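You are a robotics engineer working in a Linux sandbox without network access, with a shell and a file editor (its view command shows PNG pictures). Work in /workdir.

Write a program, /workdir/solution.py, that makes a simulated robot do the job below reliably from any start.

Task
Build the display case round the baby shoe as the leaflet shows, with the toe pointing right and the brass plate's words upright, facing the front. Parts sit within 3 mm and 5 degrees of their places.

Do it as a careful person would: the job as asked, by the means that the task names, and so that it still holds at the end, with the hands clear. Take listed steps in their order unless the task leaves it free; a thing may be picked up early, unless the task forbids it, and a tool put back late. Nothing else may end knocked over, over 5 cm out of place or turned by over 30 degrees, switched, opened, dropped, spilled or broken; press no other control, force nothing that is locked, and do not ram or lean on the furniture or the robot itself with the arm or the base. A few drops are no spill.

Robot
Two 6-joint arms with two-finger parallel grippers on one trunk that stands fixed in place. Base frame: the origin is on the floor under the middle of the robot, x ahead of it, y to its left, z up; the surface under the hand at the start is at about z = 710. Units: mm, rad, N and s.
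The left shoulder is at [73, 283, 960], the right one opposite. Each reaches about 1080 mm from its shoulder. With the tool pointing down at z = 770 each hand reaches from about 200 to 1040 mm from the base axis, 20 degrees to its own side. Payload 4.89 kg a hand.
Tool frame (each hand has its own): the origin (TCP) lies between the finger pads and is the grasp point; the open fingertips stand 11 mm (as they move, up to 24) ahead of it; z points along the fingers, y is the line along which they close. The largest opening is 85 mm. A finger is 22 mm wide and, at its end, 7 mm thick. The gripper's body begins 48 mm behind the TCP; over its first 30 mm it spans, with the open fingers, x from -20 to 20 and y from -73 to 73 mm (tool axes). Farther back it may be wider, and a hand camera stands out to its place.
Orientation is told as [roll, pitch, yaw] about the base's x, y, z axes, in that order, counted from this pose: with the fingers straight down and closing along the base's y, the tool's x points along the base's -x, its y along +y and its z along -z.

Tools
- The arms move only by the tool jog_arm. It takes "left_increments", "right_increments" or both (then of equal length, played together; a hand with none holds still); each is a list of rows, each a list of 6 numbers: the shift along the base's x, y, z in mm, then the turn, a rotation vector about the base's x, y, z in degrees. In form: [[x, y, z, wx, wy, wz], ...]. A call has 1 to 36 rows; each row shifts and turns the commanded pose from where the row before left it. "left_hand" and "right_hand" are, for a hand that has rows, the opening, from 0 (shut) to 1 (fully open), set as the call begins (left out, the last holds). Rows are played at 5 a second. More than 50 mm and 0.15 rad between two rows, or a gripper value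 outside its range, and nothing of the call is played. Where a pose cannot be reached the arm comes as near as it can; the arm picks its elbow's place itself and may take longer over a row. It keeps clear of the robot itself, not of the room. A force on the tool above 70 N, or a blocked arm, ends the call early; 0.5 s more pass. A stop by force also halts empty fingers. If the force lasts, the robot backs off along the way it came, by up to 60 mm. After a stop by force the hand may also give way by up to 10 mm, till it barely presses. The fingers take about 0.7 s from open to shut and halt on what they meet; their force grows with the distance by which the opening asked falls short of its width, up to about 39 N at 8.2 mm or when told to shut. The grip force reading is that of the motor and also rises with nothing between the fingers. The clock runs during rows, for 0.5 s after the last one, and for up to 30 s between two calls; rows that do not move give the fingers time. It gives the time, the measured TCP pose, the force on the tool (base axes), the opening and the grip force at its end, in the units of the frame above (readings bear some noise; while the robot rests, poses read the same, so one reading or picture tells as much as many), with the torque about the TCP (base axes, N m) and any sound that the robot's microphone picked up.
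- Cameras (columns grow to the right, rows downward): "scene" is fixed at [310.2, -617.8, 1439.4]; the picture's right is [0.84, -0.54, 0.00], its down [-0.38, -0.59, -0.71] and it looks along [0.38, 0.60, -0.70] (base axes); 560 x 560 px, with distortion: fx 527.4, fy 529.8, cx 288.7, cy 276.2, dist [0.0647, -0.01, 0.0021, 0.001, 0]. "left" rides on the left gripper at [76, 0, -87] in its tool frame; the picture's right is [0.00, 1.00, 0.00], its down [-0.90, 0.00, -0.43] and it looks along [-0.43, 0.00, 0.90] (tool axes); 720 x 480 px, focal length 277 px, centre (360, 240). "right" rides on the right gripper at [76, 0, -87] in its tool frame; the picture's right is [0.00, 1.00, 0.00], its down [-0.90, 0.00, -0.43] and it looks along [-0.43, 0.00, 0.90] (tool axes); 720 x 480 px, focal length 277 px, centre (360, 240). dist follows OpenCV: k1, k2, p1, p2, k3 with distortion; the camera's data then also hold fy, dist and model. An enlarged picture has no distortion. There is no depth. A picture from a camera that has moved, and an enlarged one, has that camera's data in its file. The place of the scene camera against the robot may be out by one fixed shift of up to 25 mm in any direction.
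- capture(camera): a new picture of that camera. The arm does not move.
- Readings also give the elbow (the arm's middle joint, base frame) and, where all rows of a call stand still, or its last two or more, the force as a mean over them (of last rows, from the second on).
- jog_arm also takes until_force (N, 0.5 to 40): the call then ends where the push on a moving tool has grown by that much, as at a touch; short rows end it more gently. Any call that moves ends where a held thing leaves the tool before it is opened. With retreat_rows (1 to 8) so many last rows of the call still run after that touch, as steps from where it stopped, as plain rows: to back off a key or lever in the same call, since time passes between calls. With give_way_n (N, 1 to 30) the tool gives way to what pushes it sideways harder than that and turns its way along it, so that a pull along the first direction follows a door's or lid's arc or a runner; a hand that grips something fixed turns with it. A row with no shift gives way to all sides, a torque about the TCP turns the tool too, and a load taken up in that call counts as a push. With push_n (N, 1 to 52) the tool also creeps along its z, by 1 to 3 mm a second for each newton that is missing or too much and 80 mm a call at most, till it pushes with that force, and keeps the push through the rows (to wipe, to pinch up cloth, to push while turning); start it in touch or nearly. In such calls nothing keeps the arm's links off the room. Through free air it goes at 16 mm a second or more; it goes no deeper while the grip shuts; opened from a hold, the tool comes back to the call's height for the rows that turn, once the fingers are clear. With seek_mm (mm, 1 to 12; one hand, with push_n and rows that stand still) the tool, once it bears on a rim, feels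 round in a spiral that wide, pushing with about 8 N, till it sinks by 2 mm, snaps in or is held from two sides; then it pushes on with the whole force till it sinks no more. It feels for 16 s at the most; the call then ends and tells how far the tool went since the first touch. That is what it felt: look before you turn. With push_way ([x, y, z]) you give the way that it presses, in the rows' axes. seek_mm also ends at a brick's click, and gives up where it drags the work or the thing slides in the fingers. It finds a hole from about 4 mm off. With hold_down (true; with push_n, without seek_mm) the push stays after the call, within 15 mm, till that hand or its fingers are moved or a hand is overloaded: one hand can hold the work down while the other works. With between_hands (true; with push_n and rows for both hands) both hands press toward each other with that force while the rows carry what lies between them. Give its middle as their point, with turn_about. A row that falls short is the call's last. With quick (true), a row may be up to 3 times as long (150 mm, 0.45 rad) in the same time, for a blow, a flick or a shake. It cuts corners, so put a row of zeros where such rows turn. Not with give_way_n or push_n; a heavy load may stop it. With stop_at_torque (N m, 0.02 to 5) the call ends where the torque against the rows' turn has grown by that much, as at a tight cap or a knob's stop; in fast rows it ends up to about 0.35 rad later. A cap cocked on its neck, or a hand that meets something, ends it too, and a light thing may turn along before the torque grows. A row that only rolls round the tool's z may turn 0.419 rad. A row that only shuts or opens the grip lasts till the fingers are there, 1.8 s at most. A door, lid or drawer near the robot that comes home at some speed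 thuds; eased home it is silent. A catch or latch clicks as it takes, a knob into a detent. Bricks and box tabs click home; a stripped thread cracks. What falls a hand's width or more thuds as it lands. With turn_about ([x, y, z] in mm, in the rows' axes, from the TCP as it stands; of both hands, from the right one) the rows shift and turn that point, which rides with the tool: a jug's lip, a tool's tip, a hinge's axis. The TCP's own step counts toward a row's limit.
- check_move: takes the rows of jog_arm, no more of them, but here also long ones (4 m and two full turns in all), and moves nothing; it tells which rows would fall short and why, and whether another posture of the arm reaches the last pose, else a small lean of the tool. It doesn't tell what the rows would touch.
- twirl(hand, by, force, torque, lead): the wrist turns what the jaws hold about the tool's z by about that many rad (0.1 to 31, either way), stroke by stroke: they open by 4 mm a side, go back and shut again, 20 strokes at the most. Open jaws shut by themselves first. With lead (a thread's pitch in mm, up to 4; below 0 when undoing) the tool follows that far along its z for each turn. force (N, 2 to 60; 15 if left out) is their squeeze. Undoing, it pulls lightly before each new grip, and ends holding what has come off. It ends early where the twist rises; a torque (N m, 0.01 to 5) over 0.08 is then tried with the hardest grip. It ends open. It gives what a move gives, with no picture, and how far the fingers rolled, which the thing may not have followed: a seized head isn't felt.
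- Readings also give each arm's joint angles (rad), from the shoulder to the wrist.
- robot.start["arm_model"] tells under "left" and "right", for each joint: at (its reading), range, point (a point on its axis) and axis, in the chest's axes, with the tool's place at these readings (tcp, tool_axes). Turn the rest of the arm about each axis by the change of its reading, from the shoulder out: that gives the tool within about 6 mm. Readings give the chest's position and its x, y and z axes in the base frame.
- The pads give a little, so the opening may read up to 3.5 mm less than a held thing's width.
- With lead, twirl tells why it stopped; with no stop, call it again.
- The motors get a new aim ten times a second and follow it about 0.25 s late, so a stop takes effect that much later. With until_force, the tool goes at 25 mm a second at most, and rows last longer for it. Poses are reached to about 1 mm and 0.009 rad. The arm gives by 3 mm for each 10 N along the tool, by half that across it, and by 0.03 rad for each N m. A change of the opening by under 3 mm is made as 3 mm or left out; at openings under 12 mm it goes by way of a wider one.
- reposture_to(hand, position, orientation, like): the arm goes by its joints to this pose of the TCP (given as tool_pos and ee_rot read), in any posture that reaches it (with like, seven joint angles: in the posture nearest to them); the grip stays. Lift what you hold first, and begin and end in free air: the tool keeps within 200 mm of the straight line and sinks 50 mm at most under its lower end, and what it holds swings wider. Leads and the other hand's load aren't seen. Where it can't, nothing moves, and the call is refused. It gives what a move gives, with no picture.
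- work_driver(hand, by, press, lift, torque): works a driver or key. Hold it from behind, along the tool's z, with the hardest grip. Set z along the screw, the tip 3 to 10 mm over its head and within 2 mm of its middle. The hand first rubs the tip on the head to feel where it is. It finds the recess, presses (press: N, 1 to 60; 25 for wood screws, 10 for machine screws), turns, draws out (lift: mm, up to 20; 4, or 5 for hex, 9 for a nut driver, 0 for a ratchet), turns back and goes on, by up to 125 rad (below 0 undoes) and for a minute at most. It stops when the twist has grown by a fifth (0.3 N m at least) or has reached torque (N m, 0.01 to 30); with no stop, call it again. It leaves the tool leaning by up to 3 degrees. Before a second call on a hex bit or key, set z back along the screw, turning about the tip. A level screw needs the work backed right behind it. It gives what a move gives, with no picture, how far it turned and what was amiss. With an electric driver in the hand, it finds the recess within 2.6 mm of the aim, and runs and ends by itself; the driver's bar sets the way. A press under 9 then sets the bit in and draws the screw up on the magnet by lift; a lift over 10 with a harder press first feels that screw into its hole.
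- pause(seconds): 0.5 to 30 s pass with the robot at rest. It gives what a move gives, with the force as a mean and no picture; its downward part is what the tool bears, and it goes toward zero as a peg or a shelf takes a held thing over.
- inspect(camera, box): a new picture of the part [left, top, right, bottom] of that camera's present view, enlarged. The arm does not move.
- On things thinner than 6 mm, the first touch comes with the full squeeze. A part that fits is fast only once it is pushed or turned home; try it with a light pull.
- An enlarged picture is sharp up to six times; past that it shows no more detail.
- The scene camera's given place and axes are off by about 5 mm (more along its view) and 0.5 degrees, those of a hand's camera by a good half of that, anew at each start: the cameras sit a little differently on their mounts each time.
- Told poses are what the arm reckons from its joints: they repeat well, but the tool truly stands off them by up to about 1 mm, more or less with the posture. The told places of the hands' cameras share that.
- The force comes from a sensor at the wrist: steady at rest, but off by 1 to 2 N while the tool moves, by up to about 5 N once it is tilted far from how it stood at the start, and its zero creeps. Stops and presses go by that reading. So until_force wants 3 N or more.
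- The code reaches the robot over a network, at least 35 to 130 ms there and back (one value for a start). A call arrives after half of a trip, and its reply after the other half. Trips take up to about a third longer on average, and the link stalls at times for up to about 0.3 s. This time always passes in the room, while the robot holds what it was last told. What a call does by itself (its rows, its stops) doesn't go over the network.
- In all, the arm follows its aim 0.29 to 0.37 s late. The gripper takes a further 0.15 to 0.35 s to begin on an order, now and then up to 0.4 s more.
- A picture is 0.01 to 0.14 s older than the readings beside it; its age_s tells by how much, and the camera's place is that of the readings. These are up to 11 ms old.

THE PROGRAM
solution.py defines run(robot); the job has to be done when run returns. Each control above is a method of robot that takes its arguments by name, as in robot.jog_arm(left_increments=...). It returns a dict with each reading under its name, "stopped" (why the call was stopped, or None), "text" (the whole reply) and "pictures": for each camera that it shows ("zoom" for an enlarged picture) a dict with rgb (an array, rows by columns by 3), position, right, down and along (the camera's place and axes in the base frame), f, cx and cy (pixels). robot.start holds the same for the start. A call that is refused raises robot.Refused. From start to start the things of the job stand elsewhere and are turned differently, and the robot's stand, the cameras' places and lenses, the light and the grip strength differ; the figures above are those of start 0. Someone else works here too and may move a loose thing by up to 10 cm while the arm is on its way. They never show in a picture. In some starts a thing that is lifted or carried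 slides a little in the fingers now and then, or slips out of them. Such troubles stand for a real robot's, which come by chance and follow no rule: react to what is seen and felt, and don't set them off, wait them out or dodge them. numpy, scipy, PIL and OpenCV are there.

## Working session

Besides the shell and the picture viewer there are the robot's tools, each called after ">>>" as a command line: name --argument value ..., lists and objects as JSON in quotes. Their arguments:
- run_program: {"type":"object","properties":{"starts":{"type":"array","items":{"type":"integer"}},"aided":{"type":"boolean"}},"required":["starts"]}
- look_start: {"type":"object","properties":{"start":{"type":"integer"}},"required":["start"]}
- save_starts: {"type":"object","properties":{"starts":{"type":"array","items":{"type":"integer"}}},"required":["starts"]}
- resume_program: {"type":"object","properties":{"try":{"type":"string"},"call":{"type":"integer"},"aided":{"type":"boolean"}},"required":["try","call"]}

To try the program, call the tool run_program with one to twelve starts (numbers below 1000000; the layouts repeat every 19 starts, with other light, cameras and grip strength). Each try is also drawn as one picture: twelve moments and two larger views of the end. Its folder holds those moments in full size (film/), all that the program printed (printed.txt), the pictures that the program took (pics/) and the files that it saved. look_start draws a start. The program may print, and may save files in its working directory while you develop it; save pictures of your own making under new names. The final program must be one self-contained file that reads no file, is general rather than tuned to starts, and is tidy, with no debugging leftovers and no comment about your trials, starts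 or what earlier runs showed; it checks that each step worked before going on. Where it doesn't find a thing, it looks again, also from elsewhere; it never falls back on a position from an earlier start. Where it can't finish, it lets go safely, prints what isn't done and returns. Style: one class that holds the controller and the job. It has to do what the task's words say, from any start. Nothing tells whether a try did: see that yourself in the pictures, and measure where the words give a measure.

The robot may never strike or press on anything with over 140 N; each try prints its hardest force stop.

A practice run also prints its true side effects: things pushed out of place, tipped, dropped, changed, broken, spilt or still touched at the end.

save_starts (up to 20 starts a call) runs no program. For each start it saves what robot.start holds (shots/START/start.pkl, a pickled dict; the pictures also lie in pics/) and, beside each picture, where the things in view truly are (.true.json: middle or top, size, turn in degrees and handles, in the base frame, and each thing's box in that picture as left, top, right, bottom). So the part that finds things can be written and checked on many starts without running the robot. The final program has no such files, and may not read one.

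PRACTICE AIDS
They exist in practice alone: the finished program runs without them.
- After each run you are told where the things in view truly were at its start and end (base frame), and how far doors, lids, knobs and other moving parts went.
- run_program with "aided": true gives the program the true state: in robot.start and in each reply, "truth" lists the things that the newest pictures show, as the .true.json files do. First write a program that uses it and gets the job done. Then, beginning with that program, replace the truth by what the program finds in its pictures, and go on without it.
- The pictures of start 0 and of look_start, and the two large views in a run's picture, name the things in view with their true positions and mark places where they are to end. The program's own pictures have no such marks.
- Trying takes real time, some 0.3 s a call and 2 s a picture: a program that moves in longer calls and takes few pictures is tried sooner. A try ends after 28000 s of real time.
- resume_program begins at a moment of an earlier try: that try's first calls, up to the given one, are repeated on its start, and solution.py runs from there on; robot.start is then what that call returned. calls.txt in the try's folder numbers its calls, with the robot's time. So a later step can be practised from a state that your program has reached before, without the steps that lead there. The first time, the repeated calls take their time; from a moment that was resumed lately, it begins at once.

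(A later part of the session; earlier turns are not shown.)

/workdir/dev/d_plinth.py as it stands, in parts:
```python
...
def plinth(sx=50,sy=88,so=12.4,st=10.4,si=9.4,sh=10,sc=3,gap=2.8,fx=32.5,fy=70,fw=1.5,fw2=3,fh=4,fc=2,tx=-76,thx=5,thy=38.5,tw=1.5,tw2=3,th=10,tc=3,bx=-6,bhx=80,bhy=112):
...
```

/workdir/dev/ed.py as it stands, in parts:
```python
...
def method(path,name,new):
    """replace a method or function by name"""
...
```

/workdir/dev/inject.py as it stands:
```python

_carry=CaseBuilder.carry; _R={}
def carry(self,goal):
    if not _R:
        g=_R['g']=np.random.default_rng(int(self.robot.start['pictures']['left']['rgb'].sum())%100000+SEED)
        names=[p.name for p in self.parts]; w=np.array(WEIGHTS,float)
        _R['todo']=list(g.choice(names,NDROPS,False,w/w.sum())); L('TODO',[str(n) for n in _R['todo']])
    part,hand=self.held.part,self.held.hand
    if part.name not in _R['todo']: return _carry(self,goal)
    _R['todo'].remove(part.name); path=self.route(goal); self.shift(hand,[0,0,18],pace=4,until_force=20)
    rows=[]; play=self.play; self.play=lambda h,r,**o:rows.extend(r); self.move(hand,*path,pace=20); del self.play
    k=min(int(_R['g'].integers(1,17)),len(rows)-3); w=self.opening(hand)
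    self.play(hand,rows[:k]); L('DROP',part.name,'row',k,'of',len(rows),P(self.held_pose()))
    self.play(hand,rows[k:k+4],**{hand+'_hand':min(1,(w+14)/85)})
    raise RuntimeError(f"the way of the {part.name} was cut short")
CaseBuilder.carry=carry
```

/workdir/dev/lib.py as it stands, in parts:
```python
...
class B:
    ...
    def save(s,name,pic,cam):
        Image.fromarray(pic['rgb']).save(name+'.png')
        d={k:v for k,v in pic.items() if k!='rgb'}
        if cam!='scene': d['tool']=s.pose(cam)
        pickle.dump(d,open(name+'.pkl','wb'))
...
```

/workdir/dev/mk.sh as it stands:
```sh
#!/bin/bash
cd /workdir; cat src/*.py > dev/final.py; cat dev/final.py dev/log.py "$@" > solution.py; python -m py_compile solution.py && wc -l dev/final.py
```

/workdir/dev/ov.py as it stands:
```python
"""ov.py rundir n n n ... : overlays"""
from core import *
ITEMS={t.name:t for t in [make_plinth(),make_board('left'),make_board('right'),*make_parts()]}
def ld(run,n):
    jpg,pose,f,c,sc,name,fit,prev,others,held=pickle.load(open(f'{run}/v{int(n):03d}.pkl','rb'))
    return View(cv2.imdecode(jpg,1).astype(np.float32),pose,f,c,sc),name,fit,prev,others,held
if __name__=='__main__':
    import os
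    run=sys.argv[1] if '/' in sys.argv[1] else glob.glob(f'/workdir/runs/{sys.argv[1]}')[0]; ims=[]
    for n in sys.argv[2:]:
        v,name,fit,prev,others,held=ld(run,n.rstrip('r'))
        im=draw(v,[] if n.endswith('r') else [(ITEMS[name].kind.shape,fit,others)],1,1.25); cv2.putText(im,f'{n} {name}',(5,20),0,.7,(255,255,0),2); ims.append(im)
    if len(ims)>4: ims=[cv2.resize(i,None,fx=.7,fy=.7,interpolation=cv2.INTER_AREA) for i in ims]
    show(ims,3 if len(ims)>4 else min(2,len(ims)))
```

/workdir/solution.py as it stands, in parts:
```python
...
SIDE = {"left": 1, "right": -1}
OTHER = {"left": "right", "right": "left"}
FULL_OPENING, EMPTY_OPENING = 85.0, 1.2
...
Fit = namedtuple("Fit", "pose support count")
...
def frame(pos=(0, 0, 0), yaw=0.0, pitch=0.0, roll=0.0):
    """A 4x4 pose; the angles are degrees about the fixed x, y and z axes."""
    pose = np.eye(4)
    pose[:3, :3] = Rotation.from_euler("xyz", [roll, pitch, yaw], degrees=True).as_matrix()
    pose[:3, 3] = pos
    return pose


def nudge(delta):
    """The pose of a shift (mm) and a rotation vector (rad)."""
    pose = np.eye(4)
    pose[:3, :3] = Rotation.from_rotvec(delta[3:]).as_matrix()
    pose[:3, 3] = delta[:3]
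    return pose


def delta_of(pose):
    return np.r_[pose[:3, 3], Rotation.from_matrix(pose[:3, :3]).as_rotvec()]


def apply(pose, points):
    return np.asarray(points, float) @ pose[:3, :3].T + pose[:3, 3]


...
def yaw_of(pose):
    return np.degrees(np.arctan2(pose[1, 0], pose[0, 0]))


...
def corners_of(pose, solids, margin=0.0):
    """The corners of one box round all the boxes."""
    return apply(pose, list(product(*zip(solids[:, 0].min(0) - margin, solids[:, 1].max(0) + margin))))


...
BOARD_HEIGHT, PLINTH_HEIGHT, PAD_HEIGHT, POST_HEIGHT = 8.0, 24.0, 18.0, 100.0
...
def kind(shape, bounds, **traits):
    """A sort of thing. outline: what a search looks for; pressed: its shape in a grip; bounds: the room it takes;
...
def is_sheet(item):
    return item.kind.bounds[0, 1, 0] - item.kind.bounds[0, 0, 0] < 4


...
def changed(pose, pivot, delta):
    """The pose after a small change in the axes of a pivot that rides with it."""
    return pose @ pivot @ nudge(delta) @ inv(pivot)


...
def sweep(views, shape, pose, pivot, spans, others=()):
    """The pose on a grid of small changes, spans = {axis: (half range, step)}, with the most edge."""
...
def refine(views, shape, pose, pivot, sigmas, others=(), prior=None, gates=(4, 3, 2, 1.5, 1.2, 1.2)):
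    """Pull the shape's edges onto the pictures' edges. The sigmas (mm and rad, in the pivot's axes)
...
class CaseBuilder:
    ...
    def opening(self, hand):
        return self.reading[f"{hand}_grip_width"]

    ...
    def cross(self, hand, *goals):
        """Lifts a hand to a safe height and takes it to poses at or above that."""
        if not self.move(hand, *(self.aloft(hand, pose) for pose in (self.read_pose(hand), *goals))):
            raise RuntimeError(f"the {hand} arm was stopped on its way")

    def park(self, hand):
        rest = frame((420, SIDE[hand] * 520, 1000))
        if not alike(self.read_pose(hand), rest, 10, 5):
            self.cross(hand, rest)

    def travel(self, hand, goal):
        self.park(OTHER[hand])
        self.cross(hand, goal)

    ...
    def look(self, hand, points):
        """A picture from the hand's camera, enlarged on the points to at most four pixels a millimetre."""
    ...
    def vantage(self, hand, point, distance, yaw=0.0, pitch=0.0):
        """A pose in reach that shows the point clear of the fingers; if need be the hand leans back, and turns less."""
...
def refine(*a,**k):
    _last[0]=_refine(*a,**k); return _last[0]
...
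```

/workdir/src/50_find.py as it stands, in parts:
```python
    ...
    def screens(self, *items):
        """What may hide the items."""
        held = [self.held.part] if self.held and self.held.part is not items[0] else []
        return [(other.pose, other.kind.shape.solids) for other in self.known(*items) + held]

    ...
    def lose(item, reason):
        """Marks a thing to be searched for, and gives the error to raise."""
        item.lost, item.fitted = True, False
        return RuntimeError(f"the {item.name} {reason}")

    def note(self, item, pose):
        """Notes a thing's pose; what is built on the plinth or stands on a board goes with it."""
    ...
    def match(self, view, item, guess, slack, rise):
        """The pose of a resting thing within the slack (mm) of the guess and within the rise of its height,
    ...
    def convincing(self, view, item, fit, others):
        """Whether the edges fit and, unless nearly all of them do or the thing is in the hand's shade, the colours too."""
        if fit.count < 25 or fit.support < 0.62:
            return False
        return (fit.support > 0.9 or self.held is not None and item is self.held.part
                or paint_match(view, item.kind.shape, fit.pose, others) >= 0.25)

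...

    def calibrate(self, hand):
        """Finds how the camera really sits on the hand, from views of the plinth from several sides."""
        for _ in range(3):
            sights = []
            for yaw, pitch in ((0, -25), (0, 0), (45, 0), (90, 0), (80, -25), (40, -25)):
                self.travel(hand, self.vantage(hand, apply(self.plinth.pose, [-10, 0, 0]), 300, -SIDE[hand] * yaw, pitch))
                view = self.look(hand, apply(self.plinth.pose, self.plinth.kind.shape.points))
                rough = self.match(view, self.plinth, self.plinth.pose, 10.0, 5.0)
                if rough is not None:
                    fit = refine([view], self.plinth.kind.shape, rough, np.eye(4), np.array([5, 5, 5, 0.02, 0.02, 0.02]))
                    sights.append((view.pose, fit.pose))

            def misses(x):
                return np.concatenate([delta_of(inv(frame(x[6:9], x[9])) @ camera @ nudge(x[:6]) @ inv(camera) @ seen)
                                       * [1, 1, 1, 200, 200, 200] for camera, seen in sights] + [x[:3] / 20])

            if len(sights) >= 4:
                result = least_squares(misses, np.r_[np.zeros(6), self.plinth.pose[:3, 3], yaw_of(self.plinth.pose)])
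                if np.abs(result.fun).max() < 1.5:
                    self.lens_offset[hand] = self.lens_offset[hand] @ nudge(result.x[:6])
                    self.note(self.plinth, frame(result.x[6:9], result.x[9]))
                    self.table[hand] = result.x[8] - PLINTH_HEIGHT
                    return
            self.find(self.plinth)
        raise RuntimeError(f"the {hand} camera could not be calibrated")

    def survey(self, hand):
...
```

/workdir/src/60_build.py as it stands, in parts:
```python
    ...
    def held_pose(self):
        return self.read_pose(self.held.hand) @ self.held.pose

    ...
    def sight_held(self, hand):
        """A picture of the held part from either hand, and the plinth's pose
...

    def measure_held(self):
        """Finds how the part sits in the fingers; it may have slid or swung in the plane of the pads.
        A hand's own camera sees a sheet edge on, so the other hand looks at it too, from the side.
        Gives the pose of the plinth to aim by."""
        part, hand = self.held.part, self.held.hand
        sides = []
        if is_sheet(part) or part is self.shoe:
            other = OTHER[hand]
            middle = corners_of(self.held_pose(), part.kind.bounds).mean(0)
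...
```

```bash
cd /workdir; cat src/30_vision.py; sed -n '/^def guide_shape/,/^def /p' src/20_shapes.py
```

```text
# ---------------------------------------------------------------- vision

def project(view, points):
    """Pixel indices and depths of points given in the view's frame of reference."""
    local = apply(inv(view.pose), points)
    depth = np.maximum(local[..., 2], 1e-3)
    return view.centre + view.f * local[..., :2] / depth[..., None], depth


def lookup(image, pixels):
    flat = pixels.reshape(pixels.shape[0], -1, 2).astype(np.float32)
    values = cv2.remap(image, flat, None, cv2.INTER_LINEAR, borderMode=cv2.BORDER_REPLICATE)
    return values.reshape(pixels.shape[:-1] + image.shape[2:])


def hidden(eye, points, pose, solids, margin):
    """Which points lie behind the boxes (grown by the margin) as seen from the eye."""
    if not len(solids):
        return np.zeros(len(points), bool)
    eye = apply(inv(pose), eye)
    rays = apply(inv(pose), points) - eye
    rays = np.where(np.abs(rays) < 1e-9, 1e-9, rays)[:, None]
    a, b = (solids[:, 0] - margin - eye) / rays, (solids[:, 1] + margin - eye) / rays
    enter, leave = np.minimum(a, b).max(2), np.maximum(a, b).min(2)
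    return ((enter < leave) & (enter < 1) & (leave > 0)).any(1)


def exposed(eye, shape, pose, points=None):
    """Which of the shape's edge points (or other points of it) the shape itself leaves in sight."""
    if points is not None:
        return ~hidden(eye, apply(pose, points), pose, shape.solids, -0.99 * SKIN)
    facing = ((apply(inv(pose), eye) - shape.points) * shape.faces).sum(1) >= 0
    return facing & exposed(eye, shape, pose, shape.points)


def visible(view, shape, pose, others=(), points=None):
    """Which of the shape's edge points (or other points of it) the view shows."""
    eye = view.pose[:3, 3]
    seen = exposed(eye, shape, pose, points)
    points = apply(pose, shape.points if points is None else points)
    pixels, depth = project(view, points)
    seen &= (depth > 15) & ((pixels > 6) & (pixels < np.array(view.image.shape[1::-1]) - 7)).all(1)
    for other_pose, solids in [*view.screens, *others]:
        seen[seen] = ~hidden(eye, points[seen], other_pose, solids, 0.4)
    return seen


def changed(pose, pivot, delta):
    """The pose after a small change in the axes of a pivot that rides with it."""
    return pose @ pivot @ nudge(delta) @ inv(pivot)


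def edge_profiles(view, shape, pose, pivot, seen, reach):
    """Edge strength across each visible edge point, in half pixels out to the reach,
    and how far each point moves across its edge for a small change of the pose about the pivot."""
    local, ways = shape.points[seen], shape.ways[seen]
    pixels, _ = project(view, apply(pose, local))
    along = project(view, apply(pose, local + 0.5 * ways))[0] - pixels
    along /= np.maximum(norm(along, axis=1, keepdims=True), 1e-9)
    across = along[:, ::-1] * [-1, 1]
    steps = np.array([0.1, 0.1, 0.1, 1e-3, 1e-3, 1e-3])
    slopes = np.stack([((project(view, apply(changed(pose, pivot, d), local))[0] - pixels) * across).sum(1)
                       for d in np.diag(steps)], 1) / steps
    offsets = np.arange(-2 * reach - 2, 2 * reach + 3) / 2
    line = pixels[:, None] + offsets[:, None] * across[:, None]
    colours = np.mean([lookup(view.image, line + k * along[:, None]) for k in (-3, -1.5, 0, 1.5, 3)], 0)
    light = uniform_filter1d(colours.mean(2), 17, axis=1)[:, 2:-2] + 25
    return norm(colours[:, 4:] - colours[:, :-4], axis=2) / light, slopes


def sweep(views, shape, pose, pivot, spans, others=()):
    """The pose on a grid of small changes, spans = {axis: (half range, step)}, with the most edge."""
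    axes = list(spans)
    ticks = [np.arange(-round(half / step), round(half / step) + 1) * step for half, step in spans.values()]
    trials = np.zeros((np.prod([len(t) for t in ticks]), 6))
    trials[:, axes] = np.stack(np.meshgrid(*ticks, indexing="ij"), -1).reshape(len(trials), -1)
    score = np.full(len(trials), 1e-6)
    for view in views:
        seen = visible(view, shape, pose, others)
        if seen.sum() < 8:
            continue
        seen[np.flatnonzero(seen)[np.random.default_rng(0).permutation(seen.sum())[300:]]] = False
        _, slopes = edge_profiles(view, shape, pose, pivot, seen, 1)
        reach = int(min((np.abs(slopes[:, axes]) @ [half for half, _ in spans.values()]).max(), 400)) + 2
        strength, _ = edge_profiles(view, shape, pose, pivot, seen, reach)
        coarse = np.median(norm(slopes[:, axes] * [step for _, step in spans.values()], axis=1))
        strength = gaussian_filter1d(strength / (strength + 0.12), max(0.5, 0.6 * coarse), axis=1)
        rows = np.arange(len(strength))
        for k in range(0, len(trials), 4000):
            cells = np.rint(2 * (trials[k:k + 4000] @ slopes.T + reach)).astype(int)
            score[k:k + 4000] += strength[rows, np.clip(cells, 0, 4 * reach)].sum(1)
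    strayed = ((trials[:, axes] / [half for half, _ in spans.values()]) ** 2).mean(1)
    return changed(pose, pivot, trials[np.argmax(score * (1 - 0.03 * strayed))])


def refine(views, shape, pose, pivot, sigmas, others=(), prior=None, gates=(4, 3, 2, 1.5, 1.2, 1.2)):
    """Pull the shape's edges onto the pictures' edges. The sigmas (mm and rad, in the pivot's axes)
    tell how far the pose may stray from the prior. Gives the pose and the share of edges found."""
    prior = pose if prior is None else prior
    stiffness = np.diag(1 / np.maximum(sigmas, 1e-6) ** 2)
    support, count = 0.0, 0
    for gate in gates:
        normal, pull = stiffness.copy(), -stiffness @ delta_of(inv(prior @ pivot) @ pose @ pivot)
        hits, count = 0, 0
        for view in views:
            seen = visible(view, shape, pose, others)
            if not seen.any():
                continue
            reach = int(2 * gate) + 2
            strength, slopes = edge_profiles(view, shape, pose, pivot, seen, reach)
            left, mid, right = strength[:, :-2], strength[:, 1:-1], strength[:, 2:]
            bend = np.minimum(left - 2 * mid + right, -1e-9)
            offsets = (np.arange(1, 4 * reach) + np.clip(0.5 * (left - right) / bend, -0.5, 0.5)) / 2 - reach
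            merit = ((mid >= left) & (mid > right)) * mid ** 2 / (mid ** 2 + 0.08 ** 2)
            merit = merit * np.exp(-0.5 * (offsets / gate) ** 2)
            best = np.arange(len(merit)), merit.argmax(1)
            weight, miss = merit[best] ** 2, offsets[best]
            normal += slopes.T * weight @ slopes
            pull += slopes.T * weight @ miss
            hits += (merit[best] > 0.25).sum()
            count += len(miss)
        pose = changed(pose, pivot, np.linalg.solve(normal, pull))
        support = hits / max(count, 1)
    return Fit(pose, support, count)


def colour_match(colours, colour):
    logs = np.log(colours + 8)
    return np.exp(-0.5 * (((logs[..., :2] - logs[..., 1:] - colour) / (0.1 + 0.15 * norm(colour, axis=-1, keepdims=True))) ** 2).sum(-1))


def paint_match(view, shape, pose, others=()):
    """How well the view shows the shape's colours, from 0 to 1."""
    shown = shape.spots[visible(view, shape, pose, others, shape.spots[:, :3])]
    if not len(shown):
        return 0.5
    return colour_match(lookup(view.image, project(view, apply(pose, shown[:, :3]))[0]), shown[:, 3:]).mean()


def search(view, shape, centre, reach, postures, count=5, step=2.0):
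    """The likeliest poses of a shape within reach of the centre. Each posture gives a turn and a height;
    the picture is redrawn as seen from above at each height and the shape's edges and colours slid over it."""
    cells = int(reach / step)
    rim = int(norm(shape.points, axis=1).max() / step) + 2
    ticks = np.arange(-cells - rim, cells + rim + 1) * step
    xs, ys = np.meshgrid(centre[0] + ticks, centre[1] + ticks, indexing="ij")
    eye = view.pose[:3, 3]
    image = cv2.GaussianBlur(view.image, (0, 0), 0.3 * step * view.f / norm(eye - [*centre[:2], TABLE_HEIGHT]))
    outline = np.ones(image.shape[:2], np.float32)
    outline[[0, -1]] = outline[:, [0, -1]] = 0
    for pose, solids in view.screens:
        for box in solids:
            corners, depths = project(view, apply(pose, list(product(*box.T))))
            if depths.max() > 15:
                cv2.fillConvexPoly(outline, cv2.convexHull(np.clip(corners, -5000, 5000).astype(np.int32)), 0)

    @cache
    def layer(height):
        pixels = project(view, np.dstack([xs, ys, np.full_like(xs, height)]))[0]
        colours = lookup(image, pixels)
        dx, dy = np.gradient(np.log(colours + 25), axis=(0, 1))
        return colours, lookup(outline, pixels), (dx * dx).sum(2), (dx * dy).sum(2), (dy * dy).sum(2)

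    @cache
    def feature(height, kind):
        colours, clear, xx, xy, yy = layer(height)
        if isinstance(kind, tuple):
            return (colour_match(colours, np.array(kind)) * clear).astype(np.float32)
        heading = np.arctan2(ys - eye[1], xs - eye[0]) if kind == "upright" else kind * np.pi / 12
        nx, ny = -np.sin(heading), np.cos(heading)
        across = np.maximum(nx * nx * xx + 2 * nx * ny * xy + ny * ny * yy, 0)
        edge = np.sqrt(across) * (across / (xx + yy + 1e-9)) ** 2
        edge = cv2.dilate((clear * edge / (edge + 0.06)).astype(np.float32), np.ones((2, 2)))
        return edge - 0.5 * cv2.blur(edge, (11, 11))

    best, chosen = np.full((2 * cells + 1,) * 2, -1, np.float32), np.zeros((2 * cells + 1,) * 2, int)
    for index, posture in enumerate(postures):
        pose = shifted(posture, [*centre[:2], 0])
        seen = np.flatnonzero(exposed(eye, shape, pose))
        seen = seen[::len(seen) // 150 + 1]
        ways = shape.ways[seen] @ posture[:3, :3].T
        kinds = ["upright" if abs(z) > 0.8 else round(np.arctan2(y, x) * 12 / np.pi) % 12 for x, y, z in ways]
        shown = shape.spots[exposed(eye, shape, pose, shape.spots[:, :3])]
        score = np.zeros_like(best)
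        for points, keys, weight in ((shape.points[seen], kinds, 1.0), (shown[:, :3], map(tuple, shown[:, 3:]), 0.5)):
            for (x, y, z), key in zip(apply(posture, points), keys):
                row, column = rim + round(x / step), rim + round(y / step)
                window = feature(4 * round(z / 4), key)[row:row + len(best), column:column + len(best)]
                cv2.scaleAdd(window, weight / len(points), score, score)
        chosen[score > best] = index
        best = np.maximum(best, score)
    poses = []
    for _ in range(count):
        row, column = np.unravel_index(best.argmax(), best.shape)
        poses.append(shifted(postures[chosen[row, column]], [xs[row + rim, 0], ys[0, column + rim], 0]))
        best[max(row - 4, 0):row + 5, max(column - 4, 0):column + 5] = -1
    return poses
def guide_shape(mouth):
    """The edges of the plinth or of its posts round the corners at which a part enters its place."""
    pieces = [(plinth_shape(), (0, 0, 0))]
    if mouth[:, 2].max() > POST_HEIGHT / 2:
        pieces = [(post_shape(), (x, y, 0)) for x, y in rectangle(SOCKET_X, SOCKET_Y)]
    moved = [shape._replace(points=shape.points + at, solids=shape.solids + at) for shape, at in pieces]
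    whole = Shape(*map(np.concatenate, zip(*moved)))
    near = ((whole.points > mouth.min(0) - 25) & (whole.points < mouth.max(0) + 25)).all(1)
    return whole._replace(points=whole.points[near], ways=whole.ways[near], faces=whole.faces[near])


def shoe_shape(squash=1.0):
```

```bash
cd /workdir/dev; python ov.py ../runs/024_start138 150 150r; cp a.png b.png;  python ov.py ../runs/024_start133 120 120r; python -c "
from PIL import Image
a,b=Image.open('a.png'),Image.open('b.png'); c=Image.new('RGB',(a.width,a.height*2)); c.paste(a,(0,0)); c.paste(b,(0,a.height)); c.save('a.png')"
```

```text
(no output)
```

View /workdir/dev/a.png

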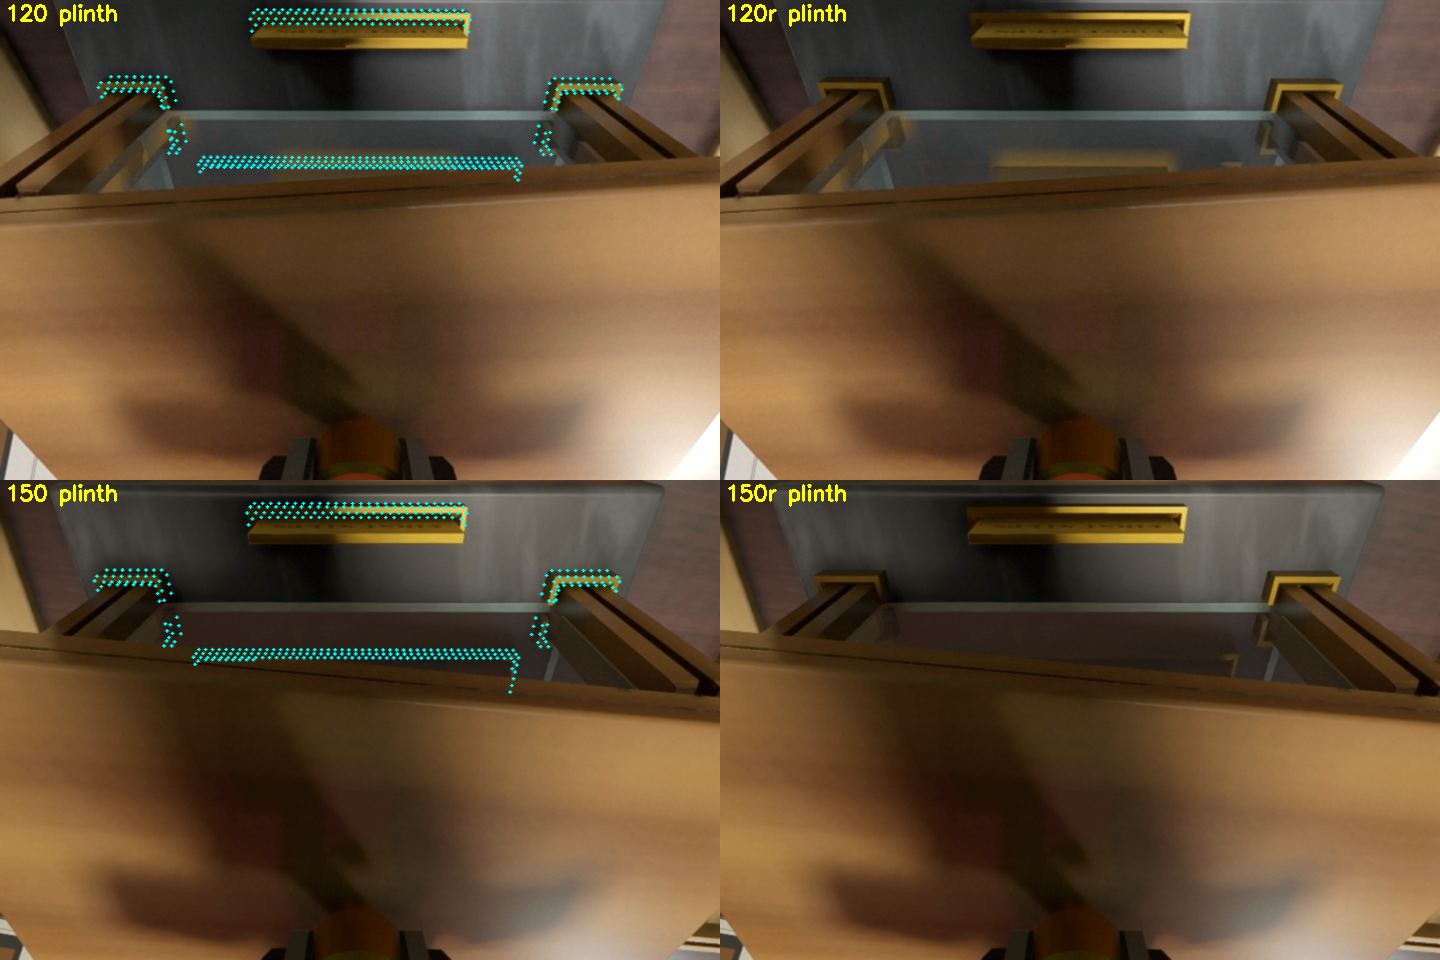

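```bash
cd /workdir/runs; for s in 141 142; do grep -B24 -A0 '! check: the baby shoe sits off' 024_start$s/log.txt | cut -c1-190; echo; done
```

```text
  guides l s=0.99 n=286 [ 0.04  0.07 -0.   -0.01]
  #101 ok  plinth s=0.96 n=442 p=0.98 [701.2 -196.2 733.5 | y-17.3 t0.1] [-0.9  0.1 -0.2 -0.  -0.   0.2]
  guides r s=0.98 n=192 [0.03 0.06 0.   0.01]
  #102 ok  baby shoe s=0.89 n=213 p=0.48 [700.5 -196.1 769.9 | y-16.6 t2.3] [-0.2 -0.7  0.7 -2.1 -0.1  1.1]
    c264 t=486 r d=[ 0.51 -1.13  0.02] at [700.6 -195.8 800.7 | y72.0 t2.5] F [0.4, 0.8, -0.2] w 40.4 
    c265 t=487 r d=[-0.31 -0.26 -6.86] at [700.0 -196.3 793.7 | y72.0 t2.5] F [1.0, 0.3, -0.5] w 40.4 
  #103 ok  plinth s=0.96 n=567 p=0.94 [702.0 -196.5 733.8 | y-17.5 t0.1] [ 0.8 -0.1  0.3  0.  -0.  -0.2]
  guides l s=0.99 n=274 [ 0.06  0.01 -0.   -0.  ]
  #104 ok  plinth s=0.97 n=425 p=0.95 [700.9 -196.3 733.6 | y-17.3 t0.1] [-1.1 -0.1 -0.2  0.  -0.   0.2]
  guides r s=0.97 n=182 [-0.08  0.02 -0.    0.06]
  #105 ok  baby shoe s=0.85 n=215 p=0.57 [700.3 -196.7 763.5 | y-16.7 t0.7] [-0.4 -0.8  0.2 -0.5  0.4  0.3]
> insert c271
    c272 t=500 r d=[ 0.16  0.39 -8.83] at [700.1 -196.4 784.9 | y71.5 t2.7] F [0.5, 0.0, 0.1] w 40.4 
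    c274 t=502 r d=[ 0.    0.44 -4.13] at [700.4 -195.7 784.7 | y71.5 t2.7] F [0.1, 0.3, -0.3] w 40.4 
  hover miss [ 0.3  -0.14 -0.07]
  TRUE hover baby shoe [ 1.19  0.72 34.  ] yaw -2.0 tilt 2
    c276 t=505 r d=[ 0.    0.   -6.43] at [700.8 -195.4 783.3 | y71.5 t2.7] F [0.5, 0.0, 0.9] w 40.4 STOP row 8 (right hand): touch
< insert True [0.7  0.16 1.53]
  TRUE down baby shoe [ 0.9   1.68 32.  ] yaw -2.0 tilt 1
    c278 t=507 r d=[0. 0. 0.] at [700.8 -195.3 783.3 | y71.5 t2.7] F [0.4, 0.4, 0.1] w 65.7 right_hand=0.77 
  TRUE free baby shoe [ 0.9   1.68 32.  ] yaw -2.0 tilt 0
> check right baby shoe c281
  #106 ok  plinth s=0.97 n=756 p=0.96 [701.3 -196.1 733.2 | y-17.3 t0.1] [ 0.3  0.3 -0.5  0.   0.  -0. ]
  #107 ok  baby shoe s=0.99 n=155 p=0.91 [702.9 -194.8 751.3 | y-18.8 t0.1] [ 1.3  1.7  0.1 -0.   0.  -1.6]
! check: the baby shoe sits off its place

  #64 ok  plinth s=0.98 n=439 p=0.93 [834.0 10.3 733.6 | y5.2 t0.0] [-0.3  0.2 -0.7  0.1 -0.  -0.1]
  guides r s=0.99 n=181 [-0.03  0.02  0.   -0.04]
  #65 ok  baby shoe s=0.92 n=223 p=0.44 [833.4 11.3 768.9 | y4.3 t2.3] [-1.2  0.7 -0.6 -1.5  1.7 -0.7]
    c160 t=267 r d=[-0.28 -1.97 -0.05] at [832.6 8.6 801.1 | y-84.2 t2.1] F [0.1, 0.5, -0.6] w 40.3 
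    c161 t=268 r d=[ 0.37  0.07 -5.22] at [833.0 8.6 795.8 | y-84.2 t2.1] F [-0.1, 0.4, -0.3] w 40.3 
  #66 ok  plinth s=0.98 n=621 p=0.61 [834.1 10.2 734.4 | y5.2 t0.1] [ 0.2 -0.1  0.8 -0.1  0.   0.1]
  guides l s=0.98 n=285 [ 0.03  0.01 -0.01  0.01]
  #67 ok  plinth s=0.97 n=416 p=0.93 [834.1 10.6 733.6 | y5.2 t0.0] [ 0.   0.3 -0.8  0.1  0.  -0.1]
  guides r s=0.98 n=194 [-0.07 -0.03  0.01 -0.01]
  #68 ok  baby shoe s=0.88 n=221 p=0.46 [833.9 10.6 763.4 | y5.1 t0.3] [-0.2  0.2  0.2 -0.2  0.1 -0.1]
> insert c167
    c168 t=280 r d=[ 0.21 -0.09 -8.75] at [833.7 8.4 786.6 | y-84.2 t2.1] F [-0.1, 0.2, -0.5] w 40.3 
    c170 t=282 r d=[-0.49  0.21 -3.85] at [832.8 8.9 787.2 | y-84.2 t2.1] F [0.3, 0.5, -0.2] w 40.3 
    c172 t=285 r d=[ 0.31 -0.19 -4.35] at [833.7 8.6 786.8 | y-84.2 t2.1] F [0.1, 0.4, -0.1] w 40.3 
  hover miss [ 0.39 -0.11  0.05]
  TRUE hover baby shoe [ 1.96 -0.87 35.  ] yaw 1.0 tilt 1
    c174 t=288 r d=[ 0.    0.   -6.55] at [833.8 8.4 784.0 | y-84.2 t2.1] F [0.2, 0.8, 0.6] w 40.3 STOP row 9 (right hand): touch
< insert True [ 0.5  -0.34  0.25]
  TRUE down baby shoe [ 1.96 -0.87 32.  ] yaw 1.0 tilt 1
    c176 t=290 r d=[0. 0. 0.] at [833.7 8.4 784.1 | y-84.2 t2.1] F [-0.2, 0.3, -0.1] w 66.0 right_hand=0.77 
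  TRUE free baby shoe [ 1.96 -0.87 32.  ] yaw 1.0 tilt 0
> check right baby shoe c179
  #69 ok  plinth s=0.96 n=778 p=0.90 [834.0 10.4 733.3 | y5.1 t0.1] [-0.2 -0.2 -0.3  0.1 -0.  -0.1]
  #70 ok  baby shoe s=0.99 n=156 p=0.85 [835.8 9.4 751.4 | y5.4 t0.1] [ 1.8 -1.1  0.1 -0.   0.   0.3]
! check: the baby shoe sits off its place
```

```bash
cd /workdir/dev; cat ed.py; cat > /tmp/e.py <<'E'
from ed import *
method('src/50_find.py','calibrate','''    def calibrate(self, hand):
        """Finds how the camera really sits on the hand, from views of the plinth from several sides.
        A view that disagrees with the others is left out."""
        shape, sights = self.plinth.kind.shape, []
        for yaw, pitch in ((0, -25), (0, 0), (45, 0), (90, 0), (80, -25), (40, -25)):
            self.travel(hand, self.vantage(hand, apply(self.plinth.pose, [-10, 0, 0]), 300, -SIDE[hand] * yaw, pitch))
            view = self.look(hand, apply(self.plinth.pose, shape.points))
            rough = self.match(view, self.plinth, self.plinth.pose, 10.0, 5.0)
            if rough is not None:
                sights.append((view.pose, refine([view], shape, rough, np.eye(4), np.array([5, 5, 5, 0.02, 0.02, 0.02])).pose))

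        def misses(x):
            return np.concatenate([delta_of(inv(frame(x[6:9], x[9])) @ camera @ nudge(x[:6]) @ inv(camera) @ seen)
                                   * [1, 1, 1, 200, 200, 200] for camera, seen in sights] + [x[:3] / 20])

        while len(sights) >= 4:
            result = least_squares(misses, np.r_[np.zeros(6), self.plinth.pose[:3, 3], yaw_of(self.plinth.pose)])
            worst = np.abs(result.fun[:-3]).argmax()
            if abs(result.fun[worst]) < (1.2 if len(sights) > 4 else 2.0):
                self.lens_offset[hand] = self.lens_offset[hand] @ nudge(result.x[:6])
                self.note(self.plinth, frame(result.x[6:9], result.x[9]))
                self.table[hand] = result.x[8] - PLINTH_HEIGHT
                return
            del sights[worst // 6]
        raise self.lose(self.plinth, f"is not seen alike from all sides by the {hand} camera")
''')
method('src/60_build.py','measure_held','''    def fit_held(self, views):
        """Finds how the part sits in the fingers: it may have slid or swung in the plane of the pads,
        and a round part may have turned between them."""
        part = self.held.part
        pose, shape, others = self.held_pose(), part.kind.pressed, self.screens(part)
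        pivot = inv(self.held.pose) @ frame((0, 0, -12))
        rounded = part is self.shoe or part is self.lid
        sigmas = np.array([4, 1, 4, 0.05, 0.1, 0.05] if rounded else [4, 1, 4, 0.005, 0.1, 0.005])
        best = Fit(pose, 0.0, 0)
        for shift, swing, swung in ((2.5, 0.025, 0), (9, 0.15, 0), *((18, 0.3, k / 3) for k in (0, 1, -1, 2, -2, 3, -3))):
            if swung and best.support > 0.65:
                break
            spans = {0: (shift, shift / 12), 2: (shift, shift / 12), 4: (swing, swing / 12)}
            spans.update({5: (0.2 if part is self.lid else 0.08, 0.02)} if rounded else {1: (1.5, 0.5)})
            guess = changed(pose, pivot, [0, 0, 0, 0, swung, 0])
            fit = refine(views, shape, sweep(views, shape, guess, pivot, spans, others), pivot, sigmas, others, guess)
            if fit.support > best.support + 0.04:
                best = fit
        if self.opening(self.held.hand) < EMPTY_OPENING or not self.convincing(views[-1], part, best, others):
            raise RuntimeError(f"the {part.name} is not seen in the fingers")
        part.pose, self.held.pose = best.pose, self.held.pose @ inv(pose) @ best.pose

    def measure_held(self):
        """Looks at the held part over its place, and gives the pose of the plinth to aim by. A hand's own camera
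        sees little of a sheet or of the shoe, so the other hand looks at these too, from the side."""
        part, hand, other = self.held.part, self.held.hand, OTHER[self.held.hand]
        corners = corners_of(self.held_pose(), part.kind.bounds, 10)
        if not (is_sheet(part) or part is self.shoe):
            self.fit_held([self.look(hand, corners)])
            return self.sight_held(hand)[1]
        self.cross(other, self.vantage(other, corners.mean(0), 390, yaw_of(self.plinth.pose) - SIDE[other] * 55, -50))
        side, seen = self.sight_held(other)
        self.park(other)
        view, base = self.sight_held(hand)
        self.fit_held([view, side._replace(pose=base @ inv(seen) @ side.pose)])
        return base
''')
E
python /tmp/e.py 2>&1 || (cp /tmp/e.py ./_e.py && python _e.py); cd ..; echo "SEED=0; NDROPS=3; WEIGHTS=[1.5,2,1.5,.5,.5,.5,.5,1,1,1,1,1.5]" > dev/_x.py; dev/mk.sh dev/inject.py dev/_x.py; tail -4 solution.py
```

```text
def sub(path,old,new,count=1):
    p='/workdir/'+path; s=open(p).read(); assert s.count(old)>=1,(path,old[:60]); assert count!=1 or s.count(old)==1,('many',old[:60]); open(p,'w').write(s.replace(old,new))
def method(path,name,new):
    """replace a method or function by name"""
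    import re
    p='/workdir/'+path; s=open(p).read()
    m=re.search(r'^( *)def '+name+r'\(',s,re.M); assert m,name
    ind=len(m[1]); lines=s[m.start():].split('\n'); k=1
    while k<len(lines) and (not lines[k].strip() or len(lines[k])-len(lines[k].lstrip())>ind): k+=1
    while not lines[k-1].strip(): k-=1
    open(p,'w').write(s[:m.start()]+new.strip('\n')+'\n'+'\n'.join(lines[k:]))
Traceback (most recent call last):
  File "/tmp/e.py", line 1, in <module>
    from ed import *
ModuleNotFoundError: No module named 'ed'
1634 dev/final.py
    self.play(hand,rows[k:k+4],**{hand+'_hand':min(1,(w+14)/85)})
    raise RuntimeError(f"the way of the {part.name} was cut short")
CaseBuilder.carry=carry
SEED=0; NDROPS=3; WEIGHTS=[1.5,2,1.5,.5,.5,.5,.5,1,1,1,1,1.5]
```

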